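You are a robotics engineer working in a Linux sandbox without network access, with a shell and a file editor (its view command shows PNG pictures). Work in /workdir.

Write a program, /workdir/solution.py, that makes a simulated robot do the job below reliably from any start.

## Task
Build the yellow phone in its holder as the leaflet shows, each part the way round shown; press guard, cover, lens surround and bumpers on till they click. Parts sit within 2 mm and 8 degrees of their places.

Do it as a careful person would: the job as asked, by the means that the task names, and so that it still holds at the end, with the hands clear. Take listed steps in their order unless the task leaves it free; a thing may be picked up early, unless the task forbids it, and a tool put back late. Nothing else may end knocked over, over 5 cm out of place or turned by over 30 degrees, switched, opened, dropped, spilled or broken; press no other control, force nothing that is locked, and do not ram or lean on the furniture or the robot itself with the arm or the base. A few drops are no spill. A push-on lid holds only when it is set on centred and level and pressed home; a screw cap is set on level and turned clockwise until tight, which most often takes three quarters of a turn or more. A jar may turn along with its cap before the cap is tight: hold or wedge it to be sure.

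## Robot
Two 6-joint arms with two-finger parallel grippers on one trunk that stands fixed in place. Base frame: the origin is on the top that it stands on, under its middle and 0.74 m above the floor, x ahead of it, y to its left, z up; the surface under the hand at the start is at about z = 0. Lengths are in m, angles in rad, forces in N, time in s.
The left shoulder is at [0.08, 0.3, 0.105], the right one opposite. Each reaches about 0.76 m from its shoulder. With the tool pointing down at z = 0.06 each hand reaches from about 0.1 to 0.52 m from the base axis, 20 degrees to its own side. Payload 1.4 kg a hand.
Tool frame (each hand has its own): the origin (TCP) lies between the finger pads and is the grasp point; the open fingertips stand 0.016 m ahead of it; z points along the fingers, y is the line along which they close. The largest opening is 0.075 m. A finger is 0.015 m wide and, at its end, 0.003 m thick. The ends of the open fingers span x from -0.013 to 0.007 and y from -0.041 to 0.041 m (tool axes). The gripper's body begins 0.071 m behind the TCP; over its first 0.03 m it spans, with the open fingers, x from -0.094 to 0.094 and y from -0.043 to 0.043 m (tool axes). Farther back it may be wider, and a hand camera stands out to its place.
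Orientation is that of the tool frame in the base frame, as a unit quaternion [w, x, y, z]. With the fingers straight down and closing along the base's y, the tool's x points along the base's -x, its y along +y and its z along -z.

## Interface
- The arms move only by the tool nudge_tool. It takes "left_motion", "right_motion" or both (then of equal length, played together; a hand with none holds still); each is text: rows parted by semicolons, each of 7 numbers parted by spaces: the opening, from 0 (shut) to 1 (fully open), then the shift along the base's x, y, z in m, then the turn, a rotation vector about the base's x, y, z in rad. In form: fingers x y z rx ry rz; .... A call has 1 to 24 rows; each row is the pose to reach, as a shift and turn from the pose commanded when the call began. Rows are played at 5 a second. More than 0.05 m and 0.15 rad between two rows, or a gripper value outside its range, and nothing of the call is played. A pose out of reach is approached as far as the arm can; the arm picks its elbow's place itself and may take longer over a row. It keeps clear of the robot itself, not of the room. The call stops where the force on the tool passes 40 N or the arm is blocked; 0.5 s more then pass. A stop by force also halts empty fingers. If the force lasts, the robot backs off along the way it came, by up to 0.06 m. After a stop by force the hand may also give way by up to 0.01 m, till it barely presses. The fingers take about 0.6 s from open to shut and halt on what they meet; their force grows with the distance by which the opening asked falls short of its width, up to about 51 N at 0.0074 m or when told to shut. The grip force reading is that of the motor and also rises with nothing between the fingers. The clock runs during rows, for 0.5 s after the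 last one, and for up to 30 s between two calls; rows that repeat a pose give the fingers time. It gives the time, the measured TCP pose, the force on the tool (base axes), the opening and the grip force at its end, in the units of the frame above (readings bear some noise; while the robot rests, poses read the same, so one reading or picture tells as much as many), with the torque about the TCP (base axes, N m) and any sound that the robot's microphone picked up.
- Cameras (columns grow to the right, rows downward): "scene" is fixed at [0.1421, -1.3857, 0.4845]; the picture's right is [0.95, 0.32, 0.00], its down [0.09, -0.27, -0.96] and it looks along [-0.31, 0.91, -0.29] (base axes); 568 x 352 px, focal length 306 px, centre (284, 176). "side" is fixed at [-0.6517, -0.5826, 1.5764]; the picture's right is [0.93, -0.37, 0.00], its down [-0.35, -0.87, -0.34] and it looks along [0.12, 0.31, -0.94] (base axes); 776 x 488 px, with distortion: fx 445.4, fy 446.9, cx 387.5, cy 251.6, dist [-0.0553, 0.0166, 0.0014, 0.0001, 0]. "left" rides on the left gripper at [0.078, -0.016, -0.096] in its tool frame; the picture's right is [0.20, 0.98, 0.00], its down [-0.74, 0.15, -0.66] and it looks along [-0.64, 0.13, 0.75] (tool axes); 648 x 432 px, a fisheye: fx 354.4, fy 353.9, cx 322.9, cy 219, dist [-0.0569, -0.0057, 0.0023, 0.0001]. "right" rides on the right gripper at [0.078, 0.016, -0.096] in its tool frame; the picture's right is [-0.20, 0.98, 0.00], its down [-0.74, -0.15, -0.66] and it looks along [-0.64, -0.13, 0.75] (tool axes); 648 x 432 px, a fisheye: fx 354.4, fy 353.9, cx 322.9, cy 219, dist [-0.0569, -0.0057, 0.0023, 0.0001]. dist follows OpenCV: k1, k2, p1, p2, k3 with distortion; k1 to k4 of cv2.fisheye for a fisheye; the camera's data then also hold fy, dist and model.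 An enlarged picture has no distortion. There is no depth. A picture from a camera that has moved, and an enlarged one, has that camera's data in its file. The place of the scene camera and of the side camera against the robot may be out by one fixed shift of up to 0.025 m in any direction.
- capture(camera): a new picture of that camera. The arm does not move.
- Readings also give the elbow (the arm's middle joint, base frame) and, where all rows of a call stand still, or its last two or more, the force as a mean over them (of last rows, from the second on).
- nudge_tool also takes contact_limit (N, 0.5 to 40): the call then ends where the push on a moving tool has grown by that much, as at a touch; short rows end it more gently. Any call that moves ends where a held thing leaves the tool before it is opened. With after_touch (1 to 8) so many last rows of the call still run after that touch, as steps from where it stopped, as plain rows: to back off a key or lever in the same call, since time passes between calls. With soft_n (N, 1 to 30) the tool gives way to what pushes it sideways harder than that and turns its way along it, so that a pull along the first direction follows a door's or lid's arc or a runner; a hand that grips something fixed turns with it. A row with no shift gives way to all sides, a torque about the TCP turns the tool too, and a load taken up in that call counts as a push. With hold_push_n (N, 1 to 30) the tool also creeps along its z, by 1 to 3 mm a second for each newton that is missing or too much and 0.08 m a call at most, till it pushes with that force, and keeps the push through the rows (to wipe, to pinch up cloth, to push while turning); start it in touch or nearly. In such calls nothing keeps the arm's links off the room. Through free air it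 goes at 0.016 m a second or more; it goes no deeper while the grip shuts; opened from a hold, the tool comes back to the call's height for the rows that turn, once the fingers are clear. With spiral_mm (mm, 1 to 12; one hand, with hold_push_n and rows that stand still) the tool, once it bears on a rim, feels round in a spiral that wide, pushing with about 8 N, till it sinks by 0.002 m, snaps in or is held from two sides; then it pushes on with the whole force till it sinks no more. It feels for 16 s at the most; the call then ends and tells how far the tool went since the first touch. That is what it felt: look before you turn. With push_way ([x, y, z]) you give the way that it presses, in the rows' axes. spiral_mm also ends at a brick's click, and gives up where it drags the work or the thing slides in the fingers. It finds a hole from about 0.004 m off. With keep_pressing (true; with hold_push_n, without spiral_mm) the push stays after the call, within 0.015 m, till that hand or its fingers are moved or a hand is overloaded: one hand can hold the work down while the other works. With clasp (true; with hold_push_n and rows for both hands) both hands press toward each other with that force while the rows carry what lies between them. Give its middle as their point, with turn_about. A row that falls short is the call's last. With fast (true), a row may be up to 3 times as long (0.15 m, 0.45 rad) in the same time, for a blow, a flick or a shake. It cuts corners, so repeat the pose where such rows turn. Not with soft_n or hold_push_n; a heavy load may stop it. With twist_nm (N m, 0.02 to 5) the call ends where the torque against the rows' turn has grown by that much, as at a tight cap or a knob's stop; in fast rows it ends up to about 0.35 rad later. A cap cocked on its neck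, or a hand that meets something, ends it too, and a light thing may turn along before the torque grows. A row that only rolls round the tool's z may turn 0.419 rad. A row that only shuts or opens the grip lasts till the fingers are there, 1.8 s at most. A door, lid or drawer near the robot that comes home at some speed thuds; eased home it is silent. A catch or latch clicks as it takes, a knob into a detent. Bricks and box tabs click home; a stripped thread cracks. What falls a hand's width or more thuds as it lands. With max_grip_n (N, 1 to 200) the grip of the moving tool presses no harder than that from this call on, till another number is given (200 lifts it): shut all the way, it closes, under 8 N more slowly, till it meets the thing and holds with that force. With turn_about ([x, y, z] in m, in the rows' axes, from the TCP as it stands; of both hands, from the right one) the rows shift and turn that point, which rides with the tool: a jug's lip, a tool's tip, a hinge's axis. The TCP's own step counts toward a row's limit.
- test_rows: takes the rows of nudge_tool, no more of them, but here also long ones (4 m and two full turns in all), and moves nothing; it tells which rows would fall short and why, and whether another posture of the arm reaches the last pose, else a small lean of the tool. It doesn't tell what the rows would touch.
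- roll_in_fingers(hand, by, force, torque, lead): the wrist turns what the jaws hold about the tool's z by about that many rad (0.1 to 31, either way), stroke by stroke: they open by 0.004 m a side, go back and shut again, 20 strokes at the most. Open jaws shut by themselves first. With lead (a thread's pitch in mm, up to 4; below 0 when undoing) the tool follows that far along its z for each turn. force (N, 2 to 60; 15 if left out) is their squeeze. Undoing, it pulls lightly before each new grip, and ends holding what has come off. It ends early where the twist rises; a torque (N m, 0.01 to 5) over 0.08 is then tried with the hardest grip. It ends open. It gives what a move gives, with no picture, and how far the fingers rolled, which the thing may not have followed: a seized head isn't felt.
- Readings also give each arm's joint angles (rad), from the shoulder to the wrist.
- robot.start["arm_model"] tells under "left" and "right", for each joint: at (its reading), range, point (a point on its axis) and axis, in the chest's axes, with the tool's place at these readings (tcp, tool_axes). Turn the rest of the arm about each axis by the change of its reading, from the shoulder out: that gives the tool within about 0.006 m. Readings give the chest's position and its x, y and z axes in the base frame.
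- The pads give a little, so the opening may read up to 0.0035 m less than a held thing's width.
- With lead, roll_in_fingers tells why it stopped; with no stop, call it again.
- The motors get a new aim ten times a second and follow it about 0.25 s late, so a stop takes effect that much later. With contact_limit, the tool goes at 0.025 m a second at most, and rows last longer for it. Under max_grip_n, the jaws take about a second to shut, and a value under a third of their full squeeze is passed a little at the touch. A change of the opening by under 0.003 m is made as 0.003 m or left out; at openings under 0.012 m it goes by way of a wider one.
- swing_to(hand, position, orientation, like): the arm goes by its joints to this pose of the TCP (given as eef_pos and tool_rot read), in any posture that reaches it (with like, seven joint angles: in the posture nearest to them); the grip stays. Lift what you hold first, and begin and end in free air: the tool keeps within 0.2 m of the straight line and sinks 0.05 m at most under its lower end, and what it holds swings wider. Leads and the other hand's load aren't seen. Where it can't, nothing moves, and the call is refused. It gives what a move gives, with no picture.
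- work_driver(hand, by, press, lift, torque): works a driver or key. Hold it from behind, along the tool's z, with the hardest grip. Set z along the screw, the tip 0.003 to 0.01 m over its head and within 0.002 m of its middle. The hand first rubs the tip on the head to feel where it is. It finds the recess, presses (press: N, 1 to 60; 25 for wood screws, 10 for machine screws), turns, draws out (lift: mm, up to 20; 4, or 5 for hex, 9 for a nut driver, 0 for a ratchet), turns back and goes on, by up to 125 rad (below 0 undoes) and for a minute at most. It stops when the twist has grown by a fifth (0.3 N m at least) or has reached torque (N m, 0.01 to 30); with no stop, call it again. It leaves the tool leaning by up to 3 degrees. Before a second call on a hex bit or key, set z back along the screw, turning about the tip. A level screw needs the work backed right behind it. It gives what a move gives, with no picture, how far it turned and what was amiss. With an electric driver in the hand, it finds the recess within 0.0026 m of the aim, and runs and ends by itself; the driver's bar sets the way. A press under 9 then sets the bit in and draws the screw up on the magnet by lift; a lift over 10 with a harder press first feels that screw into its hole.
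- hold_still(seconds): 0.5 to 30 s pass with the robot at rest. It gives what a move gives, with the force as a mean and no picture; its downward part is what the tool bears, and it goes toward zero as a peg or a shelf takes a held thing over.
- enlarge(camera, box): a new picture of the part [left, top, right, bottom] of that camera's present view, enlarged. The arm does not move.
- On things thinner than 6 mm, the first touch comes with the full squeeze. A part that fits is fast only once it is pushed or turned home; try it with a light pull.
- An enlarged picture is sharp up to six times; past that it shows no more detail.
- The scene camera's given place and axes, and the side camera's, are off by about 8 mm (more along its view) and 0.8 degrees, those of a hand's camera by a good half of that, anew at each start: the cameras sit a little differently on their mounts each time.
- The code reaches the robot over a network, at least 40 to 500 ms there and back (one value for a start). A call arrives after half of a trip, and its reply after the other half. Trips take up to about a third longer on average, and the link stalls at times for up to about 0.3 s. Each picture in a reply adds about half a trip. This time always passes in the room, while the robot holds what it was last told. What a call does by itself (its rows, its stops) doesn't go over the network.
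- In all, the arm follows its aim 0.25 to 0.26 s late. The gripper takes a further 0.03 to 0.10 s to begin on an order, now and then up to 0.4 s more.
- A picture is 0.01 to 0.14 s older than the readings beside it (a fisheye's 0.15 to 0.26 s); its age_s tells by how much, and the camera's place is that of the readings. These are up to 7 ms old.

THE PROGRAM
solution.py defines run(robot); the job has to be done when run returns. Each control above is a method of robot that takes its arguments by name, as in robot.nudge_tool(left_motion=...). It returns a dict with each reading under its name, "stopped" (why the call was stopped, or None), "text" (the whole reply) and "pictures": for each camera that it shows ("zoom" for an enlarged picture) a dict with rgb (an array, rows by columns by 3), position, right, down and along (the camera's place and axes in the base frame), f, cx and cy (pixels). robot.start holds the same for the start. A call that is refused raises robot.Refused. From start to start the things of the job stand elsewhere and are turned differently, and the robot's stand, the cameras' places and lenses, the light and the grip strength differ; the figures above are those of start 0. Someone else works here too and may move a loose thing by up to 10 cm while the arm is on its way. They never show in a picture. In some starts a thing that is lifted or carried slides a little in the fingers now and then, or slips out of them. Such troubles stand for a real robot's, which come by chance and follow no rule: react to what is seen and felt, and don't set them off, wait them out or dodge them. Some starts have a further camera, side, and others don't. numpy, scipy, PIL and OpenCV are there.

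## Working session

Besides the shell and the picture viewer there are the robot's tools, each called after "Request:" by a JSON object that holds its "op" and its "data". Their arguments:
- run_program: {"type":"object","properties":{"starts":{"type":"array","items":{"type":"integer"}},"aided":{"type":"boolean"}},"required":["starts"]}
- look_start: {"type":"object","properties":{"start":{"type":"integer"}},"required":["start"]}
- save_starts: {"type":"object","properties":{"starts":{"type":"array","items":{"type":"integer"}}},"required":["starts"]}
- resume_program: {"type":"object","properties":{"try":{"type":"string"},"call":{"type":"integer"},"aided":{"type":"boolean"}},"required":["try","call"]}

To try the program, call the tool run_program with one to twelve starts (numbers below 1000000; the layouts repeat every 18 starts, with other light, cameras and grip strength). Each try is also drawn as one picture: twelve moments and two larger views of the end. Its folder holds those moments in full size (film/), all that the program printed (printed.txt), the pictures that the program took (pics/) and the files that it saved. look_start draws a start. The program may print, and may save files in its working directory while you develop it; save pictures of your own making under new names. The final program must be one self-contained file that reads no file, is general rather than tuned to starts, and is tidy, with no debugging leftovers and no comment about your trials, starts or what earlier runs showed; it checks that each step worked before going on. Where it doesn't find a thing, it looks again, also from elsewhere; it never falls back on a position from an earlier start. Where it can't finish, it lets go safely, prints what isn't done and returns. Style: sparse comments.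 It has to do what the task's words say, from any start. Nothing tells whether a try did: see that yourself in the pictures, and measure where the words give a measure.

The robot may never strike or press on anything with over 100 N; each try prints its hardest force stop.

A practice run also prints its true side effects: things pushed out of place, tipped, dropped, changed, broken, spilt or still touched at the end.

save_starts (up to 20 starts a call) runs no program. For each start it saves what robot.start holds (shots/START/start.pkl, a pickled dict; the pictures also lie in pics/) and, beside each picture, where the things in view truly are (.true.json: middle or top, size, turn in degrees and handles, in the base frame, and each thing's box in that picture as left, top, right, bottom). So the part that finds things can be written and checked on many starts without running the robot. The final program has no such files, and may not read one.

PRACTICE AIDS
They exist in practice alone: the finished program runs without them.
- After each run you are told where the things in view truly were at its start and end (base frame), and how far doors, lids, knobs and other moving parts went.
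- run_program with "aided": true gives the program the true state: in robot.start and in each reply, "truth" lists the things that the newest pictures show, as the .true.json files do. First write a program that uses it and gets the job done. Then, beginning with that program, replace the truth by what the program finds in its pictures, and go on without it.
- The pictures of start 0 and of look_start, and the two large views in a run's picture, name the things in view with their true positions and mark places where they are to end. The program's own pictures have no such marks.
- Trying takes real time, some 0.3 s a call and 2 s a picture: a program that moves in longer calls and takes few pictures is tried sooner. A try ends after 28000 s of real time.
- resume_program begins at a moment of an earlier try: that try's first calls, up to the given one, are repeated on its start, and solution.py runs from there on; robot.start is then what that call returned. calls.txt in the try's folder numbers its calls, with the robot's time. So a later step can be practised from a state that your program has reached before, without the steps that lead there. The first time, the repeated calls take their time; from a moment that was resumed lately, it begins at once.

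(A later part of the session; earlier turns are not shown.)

Request:
{"op": "run_program", "data": {"starts": [300,301,302,303,304,305,306,307,308,309,310,311], "aided": true}}

```text
start 300: the program ran to its end; ended at 3328 s after 1656 calls; force stops 0; side effects: none; picture: runs/049_start300/film.png
truly, at the start (base frame, m): large camera module middle [0.427, 0.011, 0.013], turned -23.0 degrees; blue camera module middle [0.539, 0.167, 0.013], turned -46.0 degrees; selfie camera module middle [0.405, 0.148, 0.012], turned 37.0 degrees; vibration motor middle [0.259, 0.174, 0.012], turned 176.0 degrees; black loudspeaker middle [0.439, -0.111, 0.013], turned 33.0 degrees; green port board middle [0.365, -0.13, 0.018], turned -90.0 degrees; green logic board middle [0.45, 0.175, 0.018], turned -90.0 degrees; orange-banded battery middle [0.517, -0.112, 0.013], turned 78.0 degrees; white board guard middle [0.45, 0.245, 0.018], turned -90.0 degrees; ribbed back cover middle [0.48, 0.04, 0.019], turned -90.0 degrees; silver lens surround middle [0.465, -0.175, 0.018], turned -90.0 degrees; orange corner bumper middle [0.269, 0.225, 0.012], turned -16.0 degrees; orange corner bumper middle [0.275, -0.238, 0.005], turned -5.0 degrees; yellow polishing cloth middle [0.458, -0.389, 0.016], its own corners [[0.453, -0.392, 0.001], [0.412, -0.481, 0.002], [0.473, -0.497, 0.009], [0.538, -0.272, 0.003]], 36% lying open; purple screen cloth middle [0.467, 0.508, 0.014], its own corners [[0.36, 0.552, 0.009], [0.376, 0.529, 0.001], [0.546, 0.484, 0.001], [0.541, 0.59, 0.001]], 36% lying open; yellow phone frame middle [0.37, 0.04, 0.016], turned -90.0 degrees
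truly, at the end (base frame, m): large camera module middle [0.377, 0.098, 0.017], turned -90.0 degrees; blue camera module middle [0.539, 0.167, 0.013], turned -46.0 degrees; selfie camera module middle [0.392, 0.097, 0.016], turned 90.0 degrees; red earpiece middle [0.348, 0.097, 0.016], turned -90.0 degrees; vibration motor middle [0.351, -0.012, 0.018], turned 94.0 degrees; black loudspeaker middle [0.439, -0.111, 0.013], turned 33.0 degrees; green port board middle [0.365, -0.13, 0.018], turned -90.0 degrees; green logic board middle [0.37, 0.075, 0.015], turned -90.0 degrees; orange-banded battery middle [0.517, -0.112, 0.013], turned 78.0 degrees; white board guard middle [0.45, 0.245, 0.018], turned -90.0 degrees; ribbed back cover middle [0.48, 0.04, 0.019], turned -90.0 degrees; silver lens surround middle [0.465, -0.175, 0.018], turned -90.0 degrees; orange corner bumper middle [0.269, 0.225, 0.012], turned -16.0 degrees; orange corner bumper middle [0.275, -0.238, 0.005], turned -5.0 degrees; orange corner bumper middle [0.211, -0.249, 0.003], turned 45.0 degrees; orange corner bumper middle [0.204, -0.09, 0.003], turned 123.0 degrees
earpiece: it slipped out of the fingers
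earpiece: the earpiece is not as it was
earpiece: it slipped out of the fingers
selfie camera: it slipped out of the fingers
selfie camera: the selfie camera is not as it was
selfie camera: the selfie camera is not as it was
selfie camera: it slipped out of the fingers
selfie camera: the fingers did not get hold of the selfie camera
LOST the selfie camera is not in its place
vibration motor: it slipped out of the fingers
LOST the vibration motor was not found

start 301: the program ran to its end; ended at 2496 s after 1284 calls; force stops 0; side effects: none; picture: runs/049_start301/film.png
truly, at the start (base frame, m): large camera module middle [0.533, 0.196, 0.013], turned 60.0 degrees; blue camera module middle [0.434, 0.253, 0.004], turned -37.0 degrees; selfie camera module middle [0.443, 0.043, 0.012], turned 94.0 degrees; vibration motor middle [0.285, -0.079, 0.012], turned 41.0 degrees; black loudspeaker middle [0.404, -0.178, 0.013], turned -65.0 degrees; green port board middle [0.365, -0.18, 0.018], turned -90.0 degrees; green logic board middle [0.45, 0.125, 0.018], turned -90.0 degrees; orange-banded battery middle [0.465, -0.15, 0.013], turned -90.0 degrees; white board guard middle [0.45, 0.195, 0.018], turned -90.0 degrees; ribbed back cover middle [0.48, -0.01, 0.019], turned -90.0 degrees; silver lens surround middle [0.465, -0.225, 0.018], turned -90.0 degrees; orange corner bumper middle [0.275, -0.123, 0.012], turned -176.0 degrees; orange corner bumper middle [0.318, -0.205, 0.012], turned -32.0 degrees; orange corner bumper middle [0.271, -0.248, 0.012], turned 92.0 degrees; yellow polishing cloth middle [0.458, -0.439, 0.016], its own corners [[0.453, -0.442, 0.001], [0.412, -0.531, 0.002], [0.473, -0.547, 0.009], [0.538, -0.322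, 0.003]], 36% lying open; purple screen cloth middle [0.467, 0.458, 0.014], its own corners [[0.36, 0.502, 0.009], [0.376, 0.479, 0.001], [0.546, 0.434, 0.001], [0.541, 0.54, 0.001]], 36% lying open
truly, at the end (base frame, m): large camera module middle [0.376, 0.048, 0.017], turned 90.0 degrees; selfie camera module middle [0.392, 0.047, 0.016], turned 4.0 degrees; red earpiece middle [0.347, 0.047, 0.016], turned 91.0 degrees; vibration motor middle [0.351, -0.063, 0.016], turned 90.0 degrees; black loudspeaker middle [0.404, -0.178, 0.013], turned -65.0 degrees; green port board middle [0.365, -0.18, 0.018], turned -90.0 degrees; green logic board middle [0.369, 0.024, 0.015], turned -90.0 degrees; orange-banded battery middle [0.465, -0.15, 0.013], turned -90.0 degrees; white board guard middle [0.45, 0.195, 0.018], turned -90.0 degrees; ribbed back cover middle [0.481, -0.01, 0.019], turned -90.0 degrees; silver lens surround middle [0.465, -0.225, 0.018], turned -90.0 degrees; orange corner bumper middle [0.275, -0.123, 0.012], turned -176.0 degrees; orange corner bumper middle [0.318, -0.205, 0.012], turned -32.0 degrees; orange corner bumper middle [0.271, -0.248, 0.012], turned 92.0 degrees; yellow polishing cloth middle [0.458, -0.439, 0.016], its own corners [[0.453, -0.442, 0.001], [0.412, -0.531, 0.002], [0.473, -0.547, 0.009], [0.538, -0.322, 0.003]], 36% lying open; purple screen cloth middle [0.467, 0.458, 0.014], its own corners [[0.36, 0.502, 0.009], [0.376, 0.479, 0.001], [0.546, 0.434, 0.001], [0.541, 0.54, 0.001]], 36% lying open
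earpiece: it slipped out of the fingers
earpiece: it slipped out of the fingers
selfie camera: it slipped out of the fingers
selfie camera: the fingers did not get hold of the selfie camera
selfie camera: the selfie camera is not as it was
selfie camera: it slipped out of the fingers
selfie camera: the selfie camera is not as it was
selfie camera: the selfie camera is not as it was
vibration motor: it slipped out of the fingers

start 302: the program ran to its end; ended at 2628 s after 1398 calls; force stops 0; side effects: none; picture: runs/049_start302/film.png
truly, at the start (base frame, m): large camera module middle [0.398, 0.255, 0.004], turned 67.0 degrees; blue camera module middle [0.467, 0.218, 0.013], turned -49.0 degrees; selfie camera module middle [0.481, 0.011, 0.012], turned 93.0 degrees; black loudspeaker middle [0.5, -0.158, 0.008], turned -160.0 degrees; green port board middle [0.315, -0.18, 0.018], turned -90.0 degrees; green logic board middle [0.4, 0.125, 0.018], turned -90.0 degrees; orange-banded battery middle [0.415, -0.15, 0.013], turned -90.0 degrees; white board guard middle [0.4, 0.195, 0.018], turned -90.0 degrees; ribbed back cover middle [0.43, -0.01, 0.019], turned -90.0 degrees; silver lens surround middle [0.415, -0.225, 0.018], turned -90.0 degrees; orange corner bumper middle [0.268, 0.099, 0.012], turned -47.0 degrees; orange corner bumper middle [0.248, -0.281, 0.003], turned 94.0 degrees; orange corner bumper middle [0.269, -0.315, 0.003], turned -25.0 degrees; yellow polishing cloth middle [0.408, -0.439, 0.016], its own corners [[0.403, -0.442, 0.001], [0.362, -0.531, 0.002], [0.423, -0.547, 0.009], [0.488, -0.322, 0.003]], 36% lying open; purple screen cloth middle [0.417, 0.458, 0.014], its own corners [[0.31, 0.502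, 0.009], [0.326, 0.479, 0.001], [0.496, 0.434, 0.001], [0.491, 0.54, 0.001]], 36% lying open; grey work board middle [0.37, -0.275, -0.156], turned -90.0 degrees
truly, at the end (base frame, m): selfie camera module middle [0.342, 0.047, 0.016], turned -90.0 degrees; red earpiece middle [0.297, 0.048, 0.016], turned -90.0 degrees; vibration motor middle [0.302, -0.064, 0.018], turned 92.0 degrees; black loudspeaker middle [0.502, -0.158, 0.008], turned -164.0 degrees; green port board middle [0.315, -0.18, 0.018], turned -90.0 degrees; green logic board middle [0.321, 0.025, 0.015], turned -90.0 degrees; orange-banded battery middle [0.415, -0.15, 0.013], turned -90.0 degrees; white board guard middle [0.4, 0.195, 0.018], turned -90.0 degrees; ribbed back cover middle [0.43, -0.01, 0.019], turned -90.0 degrees; silver lens surround middle [0.415, -0.225, 0.018], turned -90.0 degrees; orange corner bumper middle [0.268, 0.099, 0.012], turned -47.0 degrees; orange corner bumper middle [0.248, -0.281, 0.003], turned 94.0 degrees; orange corner bumper middle [0.185, -0.132, 0.012], turned 34.0 degrees; orange corner bumper middle [0.269, -0.315, 0.003], turned -25.0 degrees; yellow polishing cloth middle [0.408, -0.439, 0.016], its own corners [[0.403, -0.442, 0.001], [0.362, -0.531, 0.002], [0.423, -0.547, 0.009], [0.488, -0.322, 0.003]], 36% lying open; purple screen cloth middle [0.417, 0.458, 0.014], its own corners [[0.31, 0.502, 0.009], [0.326, 0.479, 0.001], [0.496, 0.434, 0.001], [0.491, 0.54, 0.001]], 36% lying open
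earpiece: it slipped out of the fingers
earpiece: it slipped out of the fingers
earpiece: it slipped out of the fingers
selfie camera: it slipped out of the fingers
selfie camera: the fingers did not get hold of the selfie camera
selfie camera: it slipped out of the fingers
selfie camera: the fingers did not get hold of the selfie camera
selfie camera: the fingers did not get hold of the selfie camera
vibration motor: it slipped out of the fingers
LOST the vibration motor was not found

start 303: the program ran to its end; ended at 3242 s after 1539 calls; force stops 0; side effects: none; picture: runs/049_start303/film.png
truly, at the start (base frame, m): large camera module middle [0.512, 0.241, 0.013], turned 150.0 degrees; blue camera module middle [0.378, 0.345, 0.006], turned -7.0 degrees; selfie camera module middle [0.501, 0.321, 0.012], turned 63.0 degrees; black loudspeaker middle [0.436, -0.078, 0.013], turned -162.0 degrees; green port board middle [0.365, -0.08, 0.018], turned -90.0 degrees; green logic board middle [0.45, 0.225, 0.018], turned -90.0 degrees; orange-banded battery middle [0.522, -0.054, 0.013], turned -167.0 degrees; white board guard middle [0.45, 0.295, 0.018], turned -90.0 degrees; ribbed back cover middle [0.48, 0.09, 0.019], turned -90.0 degrees; silver lens surround middle [0.465, -0.125, 0.018], turned -90.0 degrees; orange corner bumper middle [0.293, 0.102, 0.012], turned -60.0 degrees; orange corner bumper middle [0.321, -0.036, 0.012], turned -117.0 degrees; orange corner bumper middle [0.321, -0.19, 0.003], turned 115.0 degrees; yellow polishing cloth middle [0.458, -0.339, 0.016], its own corners [[0.453, -0.342, 0.001], [0.412, -0.431, 0.002], [0.473, -0.447, 0.009], [0.538, -0.222, 0.003]], 36% lying open; yellow phone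 frame middle [0.37, 0.09, 0.016], turned -90.0 degrees; blue work board middle [0.38, 0.09, 0.009], turned -90.0 degrees
truly, at the end (base frame, m): large camera module middle [0.377, 0.147, 0.017], turned 180.0 degrees; red earpiece middle [0.347, 0.148, 0.016], turned -90.0 degrees; vibration motor middle [0.351, 0.037, 0.017], turned 88.0 degrees; black loudspeaker middle [0.436, -0.078, 0.013], turned -162.0 degrees; green port board middle [0.365, -0.08, 0.018], turned -90.0 degrees; green logic board middle [0.369, 0.125, 0.015], turned -90.0 degrees; orange-banded battery middle [0.522, -0.054, 0.013], turned -167.0 degrees; white board guard middle [0.45, 0.295, 0.018], turned -90.0 degrees; ribbed back cover middle [0.48, 0.09, 0.019], turned -90.0 degrees; silver lens surround middle [0.465, -0.125, 0.018], turned -90.0 degrees; orange corner bumper middle [0.293, 0.102, 0.012], turned -60.0 degrees; orange corner bumper middle [0.321, -0.036, 0.012], turned -117.0 degrees; orange corner bumper middle [0.321, -0.19, 0.003], turned 115.0 degrees; yellow polishing cloth middle [0.458, -0.339, 0.016], its own corners [[0.453, -0.342, 0.001], [0.412, -0.431, 0.002], [0.473, -0.447, 0.009], [0.538, -0.222, 0.003]], 36% lying open; purple screen cloth middle [0.467, 0.558, 0.014], its own corners [[0.36, 0.602, 0.009], [0.376, 0.579, 0.001], [0.546, 0.534, 0.001], [0.541, 0.64, 0.001]], 36% lying open; blue pressure bar middle [0.355, -0.428, -0.151], turned -90.0 degrees
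earpiece: it slipped out of the fingers
earpiece: it slipped out of the fingers
selfie camera: it slipped out of the fingers
selfie camera: it slipped out of the fingers
selfie camera: the selfie camera is not as it was
vibration motor: it slipped out of the fingers
LOST the vibration motor was not found

start 304: the program ran to its end; ended at 2836 s after 1224 calls; force stops 0; side effects: none; picture: runs/049_start304/film.png
truly, at the start (base frame, m): large camera module middle [0.544, -0.142, 0.01], turned -59.0 degrees; blue camera module middle [0.562, -0.109, 0.004], turned 168.0 degrees; selfie camera module middle [0.514, 0.109, 0.012], turned 18.0 degrees; vibration motor middle [0.296, -0.212, 0.012], turned -147.0 degrees; black loudspeaker middle [0.414, -0.301, 0.013], turned 48.0 degrees; green port board middle [0.365, -0.28, 0.018], turned -90.0 degrees; green logic board middle [0.45, 0.025, 0.018], turned -90.0 degrees; orange-banded battery middle [0.496, -0.272, 0.013], turned 180.0 degrees; white board guard middle [0.45, 0.095, 0.018], turned -90.0 degrees; ribbed back cover middle [0.48, -0.11, 0.019], turned -90.0 degrees; silver lens surround middle [0.465, -0.325, 0.018], turned -90.0 degrees; orange corner bumper middle [0.235, -0.261, 0.012], turned -32.0 degrees; orange corner bumper middle [0.261, -0.234, 0.012], turned -132.0 degrees; purple screen cloth middle [0.467, 0.358, 0.014], its own corners [[0.36, 0.402, 0.009], [0.376, 0.379, 0.001], [0.546, 0.334, 0.001], [0.541, 0.44, 0.001]], 36% lying open; yellow phone frame middle [0.37, -0.11, 0.016], turned -90.0 degrees; blue work board middle [0.38, -0.11, 0.009], turned -90.0 degrees
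truly, at the end (base frame, m): large camera module middle [0.376, -0.053, 0.017], turned 0.0 degrees; blue camera module middle [0.562, -0.109, 0.004], turned 168.0 degrees; vibration motor middle [0.351, -0.164, 0.016], turned -89.0 degrees; black loudspeaker middle [0.414, -0.301, 0.013], turned 48.0 degrees; green port board middle [0.365, -0.28, 0.018], turned -90.0 degrees; green logic board middle [0.369, -0.076, 0.015], turned -89.0 degrees; orange-banded battery middle [0.496, -0.272, 0.013], turned 180.0 degrees; white board guard middle [0.45, 0.095, 0.018], turned -90.0 degrees; ribbed back cover middle [0.48, -0.11, 0.019], turned -90.0 degrees; silver lens surround middle [0.465, -0.325, 0.018], turned -90.0 degrees; orange corner bumper middle [0.235, -0.261, 0.012], turned -32.0 degrees; orange corner bumper middle [0.261, -0.234, 0.012], turned -132.0 degrees; yellow polishing cloth middle [0.458, -0.539, 0.016], its own corners [[0.453, -0.542, 0.001], [0.412, -0.631, 0.002], [0.473, -0.647, 0.009], [0.538, -0.422, 0.003]], 36% lying open; purple screen cloth middle [0.467, 0.358, 0.014], its own corners [[0.36, 0.402, 0.009], [0.376, 0.379, 0.001], [0.546, 0.334, 0.001], [0.541, 0.44, 0.001]], 36% lying open; grey work board middle [0.42, -0.375, -0.156], turned -90.0 degrees; yellow phone frame middle [0.37, -0.11, 0.016], turned -89.0 degrees
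earpiece: it slipped out of the fingers
earpiece: the fingers did not get hold of the earpiece
LOST the earpiece is not in its place
selfie camera: it slipped out of the fingers
selfie camera: the selfie camera is not as it was
selfie camera: the selfie camera is not as it was
selfie camera: the selfie camera is not as it was
selfie camera: the fingers did not get hold of the selfie camera
selfie camera: it slipped out of the fingers
selfie camera: the selfie camera is not as it was
vibration motor: it slipped out of the fingers

start 305: the program ran to its end; ended at 1705 s after 968 calls; force stops 0; side effects: none; picture: runs/049_start305/film.png
truly, at the start (base frame, m): large camera module middle [0.503, 0.192, 0.013], turned 60.0 degrees; blue camera module middle [0.454, 0.369, 0.004], turned -12.0 degrees; selfie camera module middle [0.514, 0.32, 0.012], turned -2.0 degrees; black loudspeaker middle [0.414, -0.091, 0.013], turned 29.0 degrees; green port board middle [0.365, -0.08, 0.018], turned -90.0 degrees; green logic board middle [0.45, 0.225, 0.018], turned -90.0 degrees; orange-banded battery middle [0.504, -0.061, 0.013], turned -95.0 degrees; white board guard middle [0.45, 0.295, 0.018], turned -90.0 degrees; ribbed back cover middle [0.48, 0.09, 0.019], turned -90.0 degrees; silver lens surround middle [0.465, -0.125, 0.018], turned -90.0 degrees; orange corner bumper middle [0.255, -0.175, 0.003], turned -14.0 degrees; yellow polishing cloth middle [0.458, -0.339, 0.016], its own corners [[0.453, -0.342, 0.001], [0.412, -0.431, 0.002], [0.473, -0.447, 0.009], [0.538, -0.222, 0.003]], 36% lying open; yellow phone frame middle [0.37, 0.09, 0.016], turned -90.0 degrees; blue work board middle [0.38, 0.09, 0.009], turned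 -90.0 degrees; blue pressure bar middle [0.355, -0.373, -0.151], turned -90.0 degrees; purple screen cloth middle [0.467, 0.558, 0.014], its own corners [[0.36, 0.602, 0.009], [0.376, 0.579, 0.001], [0.546, 0.534, 0.001], [0.541, 0.64, 0.001]], 36% lying open
truly, at the end (base frame, m): large camera module middle [0.377, 0.147, 0.017], turned 90.0 degrees; red earpiece middle [0.347, 0.148, 0.016], turned 90.0 degrees; vibration motor middle [0.351, 0.037, 0.017], turned 91.0 degrees; black loudspeaker middle [0.414, -0.091, 0.013], turned 29.0 degrees; green port board middle [0.365, -0.08, 0.018], turned -90.0 degrees; green logic board middle [0.37, 0.125, 0.015], turned -90.0 degrees; orange-banded battery middle [0.504, -0.061, 0.013], turned -95.0 degrees; white board guard middle [0.45, 0.295, 0.018], turned -90.0 degrees; ribbed back cover middle [0.48, 0.09, 0.019], turned -90.0 degrees; silver lens surround middle [0.465, -0.125, 0.018], turned -90.0 degrees; orange corner bumper middle [0.206, 0.173, 0.003], turned 122.0 degrees; orange corner bumper middle [0.209, -0.135, 0.003], turned 11.0 degrees; orange corner bumper middle [0.255, -0.175, 0.003], turned -14.0 degrees; orange corner bumper middle [0.189, -0.214, 0.003], turned -94.0 degrees; yellow polishing cloth middle [0.458, -0.339, 0.016], its own corners [[0.453, -0.342, 0.001], [0.412, -0.431, 0.002], [0.473, -0.447, 0.009], [0.538, -0.222, 0.003]], 36% lying open; purple screen cloth middle [0.467, 0.558, 0.014], its own corners [[0.36, 0.602, 0.009], [0.376, 0.579, 0.001], [0.546, 0.534, 0.001], [0.541, 0.64, 0.001]], 36% lying open
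earpiece: it slipped out of the fingers
selfie camera: it slipped out of the fingers
vibration motor: it slipped out of the fingers
LOST the vibration motor was not found

start 306: the program ran to its end; ended at 3875 s after 2080 calls; force stops 0; side effects: none; picture: runs/049_start306/film.png
truly, at the start (base frame, m): large camera module middle [0.479, 0.233, 0.013], turned 152.0 degrees; blue camera module middle [0.427, 0.002, 0.013], turned 84.0 degrees; selfie camera module middle [0.53, 0.277, 0.003], turned -36.0 degrees; red earpiece middle [0.319, 0.161, 0.012], turned 174.0 degrees; vibration motor middle [0.291, 0.067, 0.012], turned -114.0 degrees; black loudspeaker middle [0.534, -0.156, 0.013], turned -79.0 degrees; green port board middle [0.365, -0.18, 0.018], turned -90.0 degrees; green logic board middle [0.45, 0.125, 0.018], turned -90.0 degrees; orange-banded battery middle [0.432, -0.13, 0.013], turned 103.0 degrees; white board guard middle [0.45, 0.195, 0.018], turned -90.0 degrees; ribbed back cover middle [0.48, -0.01, 0.019], turned -90.0 degrees; silver lens surround middle [0.465, -0.225, 0.018], turned -90.0 degrees; orange corner bumper middle [0.257, -0.075, 0.012], turned 71.0 degrees; orange corner bumper middle [0.245, -0.223, 0.012], turned 120.0 degrees; orange corner bumper middle [0.238, -0.299, 0.003], turned -180.0 degrees; yellow polishing cloth middle [0.458, -0.439, 0.016], its own corners [[0.453, -0.442, 0.001], [0.412, -0.531, 0.002], [0.473, -0.547, 0.009], [0.538, -0.322, 0.003]], 36% lying open
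truly, at the end (base frame, m): large camera module middle [0.384, 0.048, 0.023], turned -180.0 degrees; blue camera module middle [0.427, 0.002, 0.013], turned 84.0 degrees; selfie camera module middle [0.397, 0.046, 0.028], turned -77.0 degrees; red earpiece middle [0.355, 0.047, 0.017], turned 90.0 degrees; vibration motor middle [0.341, -0.066, 0.012], turned -89.0 degrees; black loudspeaker middle [0.534, -0.156, 0.013], turned -79.0 degrees; green port board middle [0.365, -0.18, 0.018], turned -90.0 degrees; green logic board middle [0.377, 0.025, 0.019], turned -90.0 degrees; orange-banded battery middle [0.432, -0.13, 0.013], turned 103.0 degrees; white board guard middle [0.45, 0.195, 0.018], turned -90.0 degrees; ribbed back cover middle [0.48, -0.01, 0.019], turned -90.0 degrees; silver lens surround middle [0.465, -0.225, 0.018], turned -90.0 degrees; orange corner bumper middle [0.245, -0.223, 0.012], turned 120.0 degrees; orange corner bumper middle [0.238, -0.299, 0.003], turned -180.0 degrees; yellow polishing cloth middle [0.458, -0.439, 0.016], its own corners [[0.453, -0.442, 0.001], [0.412, -0.531, 0.002], [0.473, -0.547, 0.009], [0.538, -0.322, 0.003]], 36% lying open; purple screen cloth middle [0.467, 0.458, 0.014], its own corners [[0.36, 0.502, 0.009], [0.376, 0.479, 0.001], [0.546, 0.434, 0.001], [0.541, 0.54, 0.001]], 36% lying open
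earpiece: it slipped out of the fingers
earpiece: the earpiece is not as it was
earpiece: the earpiece is not as it was
earpiece: the earpiece is not as it was
earpiece: the fingers did not get hold of the earpiece
earpiece: the fingers did not get hold of the earpiece
LOST the earpiece is not in its place
selfie camera: it slipped out of the fingers
selfie camera: the selfie camera is not as it was
selfie camera: it slipped out of the fingers
selfie camera: the selfie camera is not as it was
selfie camera: the selfie camera is not as it was
LOST the selfie camera is not in its place
vibration motor: it slipped out of the fingers
vibration motor: the vibration motor is not as it was
vibration motor: the vibration motor is not as it was
LOST the vibration motor is not in its place

start 307: the program ran to its end; ended at 3271 s after 1362 calls; force stops 0; side effects: none; picture: runs/049_start307/film.png
truly, at the start (base frame, m): large camera module middle [0.4, 0.332, 0.004], turned -129.0 degrees; blue camera module middle [0.272, 0.146, 0.013], turned -177.0 degrees; selfie camera module middle [0.282, 0.287, 0.012], turned -56.0 degrees; black loudspeaker middle [0.28, -0.092, 0.013], turned 127.0 degrees; green port board middle [0.265, -0.13, 0.018], turned -90.0 degrees; green logic board middle [0.35, 0.175, 0.018], turned -90.0 degrees; orange-banded battery middle [0.405, -0.108, 0.013], turned 104.0 degrees; white board guard middle [0.35, 0.245, 0.018], turned -90.0 degrees; ribbed back cover middle [0.38, 0.04, 0.019], turned -90.0 degrees; silver lens surround middle [0.365, -0.175, 0.018], turned -90.0 degrees; yellow polishing cloth middle [0.358, -0.389, 0.016], its own corners [[0.353, -0.392, 0.001], [0.312, -0.481, 0.002],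 [0.373, -0.497, 0.009], [0.438, -0.272, 0.003]], 36% lying open; purple screen cloth middle [0.367, 0.508, 0.014], its own corners [[0.26, 0.552, 0.009], [0.276, 0.529, 0.001], [0.446, 0.484, 0.001], [0.441, 0.59, 0.001]], 36% lying open; blue pressure bar middle [0.385, -0.368, -0.151], turned -90.0 degrees; blue pressure bar middle [0.385, -0.423, -0.151], turned -90.0 degrees; grey work board middle [0.32, -0.225, -0.156], turned -90.0 degrees; blue work board middle [0.28, 0.04, 0.009], turned -90.0 degrees
truly, at the end (base frame, m): blue camera module middle [0.272, 0.146, 0.013], turned -177.0 degrees; red earpiece middle [0.248, 0.098, 0.016], turned 91.0 degrees; vibration motor middle [0.253, -0.01, 0.02], turned -126.0 degrees; black loudspeaker middle [0.28, -0.092, 0.013], turned 127.0 degrees; green port board middle [0.265, -0.13, 0.018], turned -90.0 degrees; green logic board middle [0.27, 0.074, 0.015], turned -90.0 degrees; orange-banded battery middle [0.405, -0.108, 0.013], turned 104.0 degrees; white board guard middle [0.35, 0.245, 0.018], turned -90.0 degrees; ribbed back cover middle [0.38, 0.04, 0.019], turned -90.0 degrees; silver lens surround middle [0.365, -0.175, 0.018], turned -90.0 degrees; orange corner bumper middle [0.161, 0.1, 0.012], turned -118.0 degrees; orange corner bumper middle [0.071, -0.226, 0.003], turned 22.0 degrees; orange corner bumper middle [0.106, -0.174, 0.003], turned -102.0 degrees; orange corner bumper middle [0.148, -0.171, 0.012], turned -109.0 degrees; yellow polishing cloth middle [0.358, -0.389, 0.016], its own corners [[0.353, -0.392, 0.001], [0.312, -0.481, 0.002], [0.373, -0.497, 0.009], [0.438, -0.272, 0.003]], 36% lying open; purple screen cloth middle [0.367, 0.508, 0.014], its own corners [[0.26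, 0.552, 0.009], [0.276, 0.529, 0.001], [0.446, 0.484, 0.001], [0.441, 0.59, 0.001]], 36% lying open
earpiece: it slipped out of the fingers
earpiece: it slipped out of the fingers
selfie camera: it slipped out of the fingers
selfie camera: the fingers did not get hold of the selfie camera
selfie camera: the fingers did not get hold of the selfie camera
selfie camera: the fingers did not get hold of the selfie camera
selfie camera: it slipped out of the fingers
selfie camera: the fingers did not get hold of the selfie camera
vibration motor: it slipped out of the fingers
LOST the vibration motor was not found

start 308: the program ran to its end; ended at 1573 s after 801 calls; force stops 0; side effects: none; picture: runs/049_start308/film.png
truly, at the start (base frame, m): large camera module middle [0.538, 0.107, 0.013], turned -72.0 degrees; blue camera module middle [0.442, 0.282, 0.004], turned -109.0 degrees; selfie camera module middle [0.417, 0.133, 0.012], turned -47.0 degrees; black loudspeaker middle [0.365, -0.125, 0.013], turned -90.0 degrees; green port board middle [0.365, -0.18, 0.018], turned -90.0 degrees; green logic board middle [0.45, 0.125, 0.018], turned -90.0 degrees; orange-banded battery middle [0.445, -0.144, 0.013], turned 111.0 degrees; white board guard middle [0.45, 0.195, 0.018], turned -90.0 degrees; ribbed back cover middle [0.48, -0.01, 0.019], turned -90.0 degrees; silver lens surround middle [0.465, -0.225, 0.018], turned -90.0 degrees; orange corner bumper middle [0.329, 0.14, 0.012], turned 42.0 degrees; orange corner bumper middle [0.252, -0.298, 0.003], turned 143.0 degrees; orange corner bumper middle [0.288, -0.143, 0.012], turned 71.0 degrees; yellow polishing cloth middle [0.458, -0.439, 0.016], its own corners [[0.453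, -0.442, 0.001], [0.412, -0.531, 0.002], [0.473, -0.547, 0.009], [0.538, -0.322, 0.003]], 36% lying open; purple screen cloth middle [0.467, 0.458, 0.014], its own corners [[0.36, 0.502, 0.009], [0.376, 0.479, 0.001], [0.546, 0.434, 0.001], [0.541, 0.54, 0.001]], 36% lying open; grey work board middle [0.42, -0.275, -0.156], turned -90.0 degrees
truly, at the end (base frame, m): large camera module middle [0.377, 0.046, 0.017], turned 180.0 degrees; selfie camera module middle [0.392, 0.047, 0.016], turned 0.0 degrees; red earpiece middle [0.347, 0.047, 0.016], turned -90.0 degrees; vibration motor middle [0.351, -0.064, 0.016], turned -90.0 degrees; black loudspeaker middle [0.365, -0.125, 0.013], turned -90.0 degrees; green port board middle [0.365, -0.18, 0.018], turned -90.0 degrees; green logic board middle [0.369, 0.024, 0.015], turned -90.0 degrees; orange-banded battery middle [0.445, -0.144, 0.013], turned 111.0 degrees; white board guard middle [0.45, 0.195, 0.018], turned -90.0 degrees; ribbed back cover middle [0.48, -0.01, 0.019], turned -90.0 degrees; silver lens surround middle [0.465, -0.225, 0.018], turned -90.0 degrees; orange corner bumper middle [0.329, 0.14, 0.012], turned 42.0 degrees; orange corner bumper middle [0.252, -0.298, 0.003], turned 143.0 degrees; orange corner bumper middle [0.288, -0.143, 0.012], turned 71.0 degrees; yellow polishing cloth middle [0.458, -0.439, 0.016], its own corners [[0.453, -0.442, 0.001], [0.412, -0.531, 0.002], [0.473, -0.547, 0.009], [0.538, -0.322, 0.003]], 36% lying open; purple screen cloth middle [0.467, 0.458, 0.014], its own corners [[0.36, 0.502, 0.009], [0.376, 0.479, 0.001], [0.546, 0.434, 0.001], [0.541, 0.54, 0.001]], 36% lying open
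earpiece: it slipped out of the fingers
earpiece: the fingers did not get hold of the earpiece
earpiece: it slipped out of the fingers
selfie camera: it slipped out of the fingers
vibration motor: it slipped out of the fingers
vibration motor: it slipped out of the fingers
vibration motor: the vibration motor did not go home

start 309: the program ran to its end; ended at 2625 s after 1308 calls; force stops 0; side effects: none; picture: runs/049_start309/film.png
truly, at the start (base frame, m): large camera module middle [0.36, 0.065, 0.013], turned -90.0 degrees; blue camera module middle [0.464, 0.228, 0.004], turned 72.0 degrees; selfie camera module middle [0.505, 0.081, 0.012], turned 88.0 degrees; vibration motor middle [0.335, 0.04, 0.012], turned 90.0 degrees; black loudspeaker middle [0.525, -0.153, 0.013], turned -158.0 degrees; green port board middle [0.365, -0.23, 0.018], turned -90.0 degrees; green logic board middle [0.45, 0.075, 0.018], turned -90.0 degrees; orange-banded battery middle [0.465, -0.2, 0.013], turned -90.0 degrees; white board guard middle [0.45, 0.145, 0.018], turned -90.0 degrees; ribbed back cover middle [0.48, -0.06, 0.019], turned -90.0 degrees; silver lens surround middle [0.465, -0.275, 0.018], turned -90.0 degrees; orange corner bumper middle [0.331, -0.227, 0.012], turned 164.0 degrees; orange corner bumper middle [0.268, -0.319, 0.003], turned 122.0 degrees; orange corner bumper middle [0.306, -0.36, 0.003], turned 13.0 degrees; purple screen cloth middle [0.467, 0.408, 0.014], its own corners [[0.36, 0.452, 0.009], [0.376, 0.429, 0.001], [0.546, 0.384, 0.001], [0.541, 0.49, 0.001]], 36% lying open; yellow polishing cloth middle [0.458, -0.489, 0.016], its own corners [[0.453, -0.492, 0.001], [0.412, -0.581, 0.002], [0.473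, -0.597, 0.009], [0.538, -0.372, 0.003]], 36% lying open
truly, at the end (base frame, m): large camera module middle [0.377, -0.003, 0.017], turned -180.0 degrees; selfie camera module middle [0.392, -0.003, 0.016], turned 89.0 degrees; red earpiece middle [0.347, -0.003, 0.016], turned -90.0 degrees; vibration motor middle [0.348, -0.114, 0.02], turned 59.0 degrees; black loudspeaker middle [0.525, -0.153, 0.013], turned -158.0 degrees; green port board middle [0.365, -0.23, 0.018], turned -90.0 degrees; green logic board middle [0.37, -0.026, 0.015], turned -90.0 degrees; orange-banded battery middle [0.465, -0.2, 0.013], turned -90.0 degrees; white board guard middle [0.45, 0.145, 0.018], turned -90.0 degrees; ribbed back cover middle [0.48, -0.06, 0.019], turned -90.0 degrees; silver lens surround middle [0.465, -0.275, 0.018], turned -90.0 degrees; orange corner bumper middle [0.331, -0.227, 0.012], turned 164.0 degrees; orange corner bumper middle [0.268, -0.319, 0.003], turned 122.0 degrees; orange corner bumper middle [0.306, -0.36, 0.003], turned 13.0 degrees; yellow polishing cloth middle [0.458, -0.489, 0.016], its own corners [[0.453, -0.492, 0.001], [0.412, -0.581, 0.002], [0.473, -0.597, 0.009], [0.538, -0.372, 0.003]], 36% lying open; purple screen cloth middle [0.467, 0.408, 0.014], its own corners [[0.36, 0.452, 0.009], [0.376, 0.429, 0.001], [0.546, 0.384, 0.001], [0.541, 0.49, 0.001]], 36% lying open
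earpiece: it slipped out of the fingers
earpiece: the fingers did not get hold of the earpiece
earpiece: the fingers did not get hold of the earpiece
earpiece: the fingers did not get hold of the earpiece
LOST the earpiece is not in its place
selfie camera: it slipped out of the fingers
vibration motor: it slipped out of the fingers
LOST the vibration motor was not found

start 310: the program ran to its end; ended at 2586 s after 1246 calls; force stops 0; side effects: none; picture: runs/049_start310/film.png
truly, at the start (base frame, m): large camera module middle [0.449, 0.305, 0.004], turned -44.0 degrees; blue camera module middle [0.404, 0.347, 0.004], turned -132.0 degrees; selfie camera module middle [0.503, 0.114, 0.003], turned -163.0 degrees; red earpiece middle [0.275, 0.21, 0.012], turned -16.0 degrees; black loudspeaker middle [0.302, -0.083, 0.013], turned 175.0 degrees; green port board middle [0.315, -0.13, 0.018], turned -90.0 degrees; green logic board middle [0.4, 0.175, 0.018], turned -90.0 degrees; orange-banded battery middle [0.469, -0.08, 0.013], turned 163.0 degrees; white board guard middle [0.4, 0.245, 0.018], turned -90.0 degrees; ribbed back cover middle [0.43, 0.04, 0.019], turned -90.0 degrees; silver lens surround middle [0.415, -0.175, 0.018], turned -90.0 degrees; yellow polishing cloth middle [0.408, -0.389, 0.016], its own corners [[0.403, -0.392, 0.001], [0.362, -0.481, 0.002], [0.423, -0.497, 0.009], [0.488, -0.272, 0.003]], 36% lying open; purple screen cloth middle [0.417, 0.508, 0.014], its own corners [[0.31, 0.552, 0.009], [0.326, 0.529, 0.001], [0.496, 0.484, 0.001], [0.491, 0.59, 0.001]], 36% lying open; yellow phone frame middle [0.32, 0.04, 0.016], turned -90.0 degrees; blue work board middle [0.33, 0.04, 0.009],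 turned -90.0 degrees; phone building leaflet middle [0.627, 0.023, 0.133], turned -91.0 degrees
truly, at the end (base frame, m): selfie camera module middle [0.342, 0.097, 0.016], turned 179.0 degrees; red earpiece middle [0.297, 0.096, 0.016], turned -89.0 degrees; vibration motor middle [0.302, -0.014, 0.018], turned 87.0 degrees; black loudspeaker middle [0.302, -0.083, 0.013], turned 175.0 degrees; green port board middle [0.315, -0.13, 0.018], turned -90.0 degrees; green logic board middle [0.319, 0.074, 0.015], turned -90.0 degrees; orange-banded battery middle [0.469, -0.08, 0.013], turned 164.0 degrees; white board guard middle [0.4, 0.245, 0.018], turned -90.0 degrees; ribbed back cover middle [0.43, 0.04, 0.019], turned -90.0 degrees; silver lens surround middle [0.415, -0.175, 0.018], turned -90.0 degrees; orange corner bumper middle [0.096, 0.02, 0.003], turned 23.0 degrees; orange corner bumper middle [0.146, -0.204, 0.003], turned -91.0 degrees; orange corner bumper middle [0.211, -0.302, 0.003], turned -55.0 degrees; orange corner bumper middle [0.228, -0.094, 0.012], turned -47.0 degrees; yellow polishing cloth middle [0.408, -0.389, 0.016], its own corners [[0.403, -0.392, 0.001], [0.362, -0.481, 0.002], [0.423, -0.497, 0.009], [0.488, -0.272, 0.003]], 36% lying open; purple screen cloth middle [0.417, 0.508, 0.014], its own corners [[0.31, 0.552, 0.009], [0.326, 0.529, 0.001], [0.496, 0.484, 0.001], [0.491, 0.59, 0.001]], 36% lying open
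earpiece: it slipped out of the fingers
selfie camera: it slipped out of the fingers
selfie camera: the selfie camera is not as it was
selfie camera: the selfie camera is not as it was
selfie camera: the selfie camera is not as it was
selfie camera: it slipped out of the fingers
vibration motor: it slipped out of the fingers
vibration motor: it slipped out of the fingers
LOST the vibration motor was not found

start 311: the program ran to its end; ended at 2801 s after 1468 calls; force stops 0; side effects: none; picture: runs/049_start311/film.png
truly, at the start (base frame, m): large camera module middle [0.426, 0.083, 0.013], turned -142.0 degrees; blue camera module middle [0.488, 0.162, 0.013], turned 93.0 degrees; selfie camera module middle [0.441, 0.234, 0.012], turned 107.0 degrees; vibration motor middle [0.291, 0.087, 0.012], turned -156.0 degrees; green port board middle [0.365, -0.18, 0.018], turned -90.0 degrees; green logic board middle [0.45, 0.125, 0.018], turned -90.0 degrees; orange-banded battery middle [0.416, -0.165, 0.013], turned -84.0 degrees; white board guard middle [0.45, 0.195, 0.018], turned -90.0 degrees; ribbed back cover middle [0.48, -0.01, 0.019], turned -90.0 degrees; silver lens surround middle [0.465, -0.225, 0.018], turned -90.0 degrees; orange corner bumper middle [0.321, 0.14, 0.012], turned -48.0 degrees; orange corner bumper middle [0.277, -0.274, 0.003], turned -162.0 degrees; orange corner bumper middle [0.307, -0.144, 0.012], turned 16.0 degrees; yellow polishing cloth middle [0.458, -0.439, 0.016], its own corners [[0.453, -0.442, 0.001], [0.412, -0.531, 0.002], [0.473, -0.547, 0.009], [0.538, -0.322, 0.003]], 36% lying open; purple screen cloth middle [0.467, 0.458, 0.014], its own corners [[0.36, 0.502, 0.009], [0.376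, 0.479, 0.001], [0.546, 0.434, 0.001], [0.541, 0.54, 0.001]], 36% lying open; grey work board middle [0.42, -0.275, -0.156], turned -90.0 degrees
truly, at the end (base frame, m): large camera module middle [0.377, 0.048, 0.017], turned 90.0 degrees; blue camera module middle [0.488, 0.162, 0.013], turned 93.0 degrees; selfie camera module middle [0.393, 0.047, 0.016], turned 90.0 degrees; red earpiece middle [0.348, 0.047, 0.016], turned 90.0 degrees; vibration motor middle [0.35, -0.063, 0.018], turned -89.0 degrees; black loudspeaker middle [0.526, -0.193, 0.013], turned -130.0 degrees; green port board middle [0.365, -0.18, 0.018], turned -90.0 degrees; green logic board middle [0.369, 0.025, 0.015], turned -89.0 degrees; orange-banded battery middle [0.416, -0.165, 0.013], turned -84.0 degrees; white board guard middle [0.45, 0.195, 0.018], turned -90.0 degrees; ribbed back cover middle [0.48, -0.01, 0.019], turned -90.0 degrees; silver lens surround middle [0.465, -0.225, 0.018], turned -90.0 degrees; orange corner bumper middle [0.321, 0.14, 0.012], turned -48.0 degrees; orange corner bumper middle [0.277, -0.274, 0.003], turned -162.0 degrees; orange corner bumper middle [0.307, -0.144, 0.012], turned 17.0 degrees; yellow polishing cloth middle [0.458, -0.439, 0.016], its own corners [[0.453, -0.442, 0.001], [0.412, -0.531, 0.002], [0.473, -0.547, 0.009], [0.538, -0.322, 0.003]], 36% lying open
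logic board: it slipped out of the fingers
earpiece: it slipped out of the fingers
earpiece: the earpiece is not as it was
earpiece: it slipped out of the fingers
LOST the earpiece is not in its place
selfie camera: the selfie camera is not as it was
selfie camera: it slipped out of the fingers
vibration motor: it slipped out of the fingers
LOST the vibration motor was not found
```

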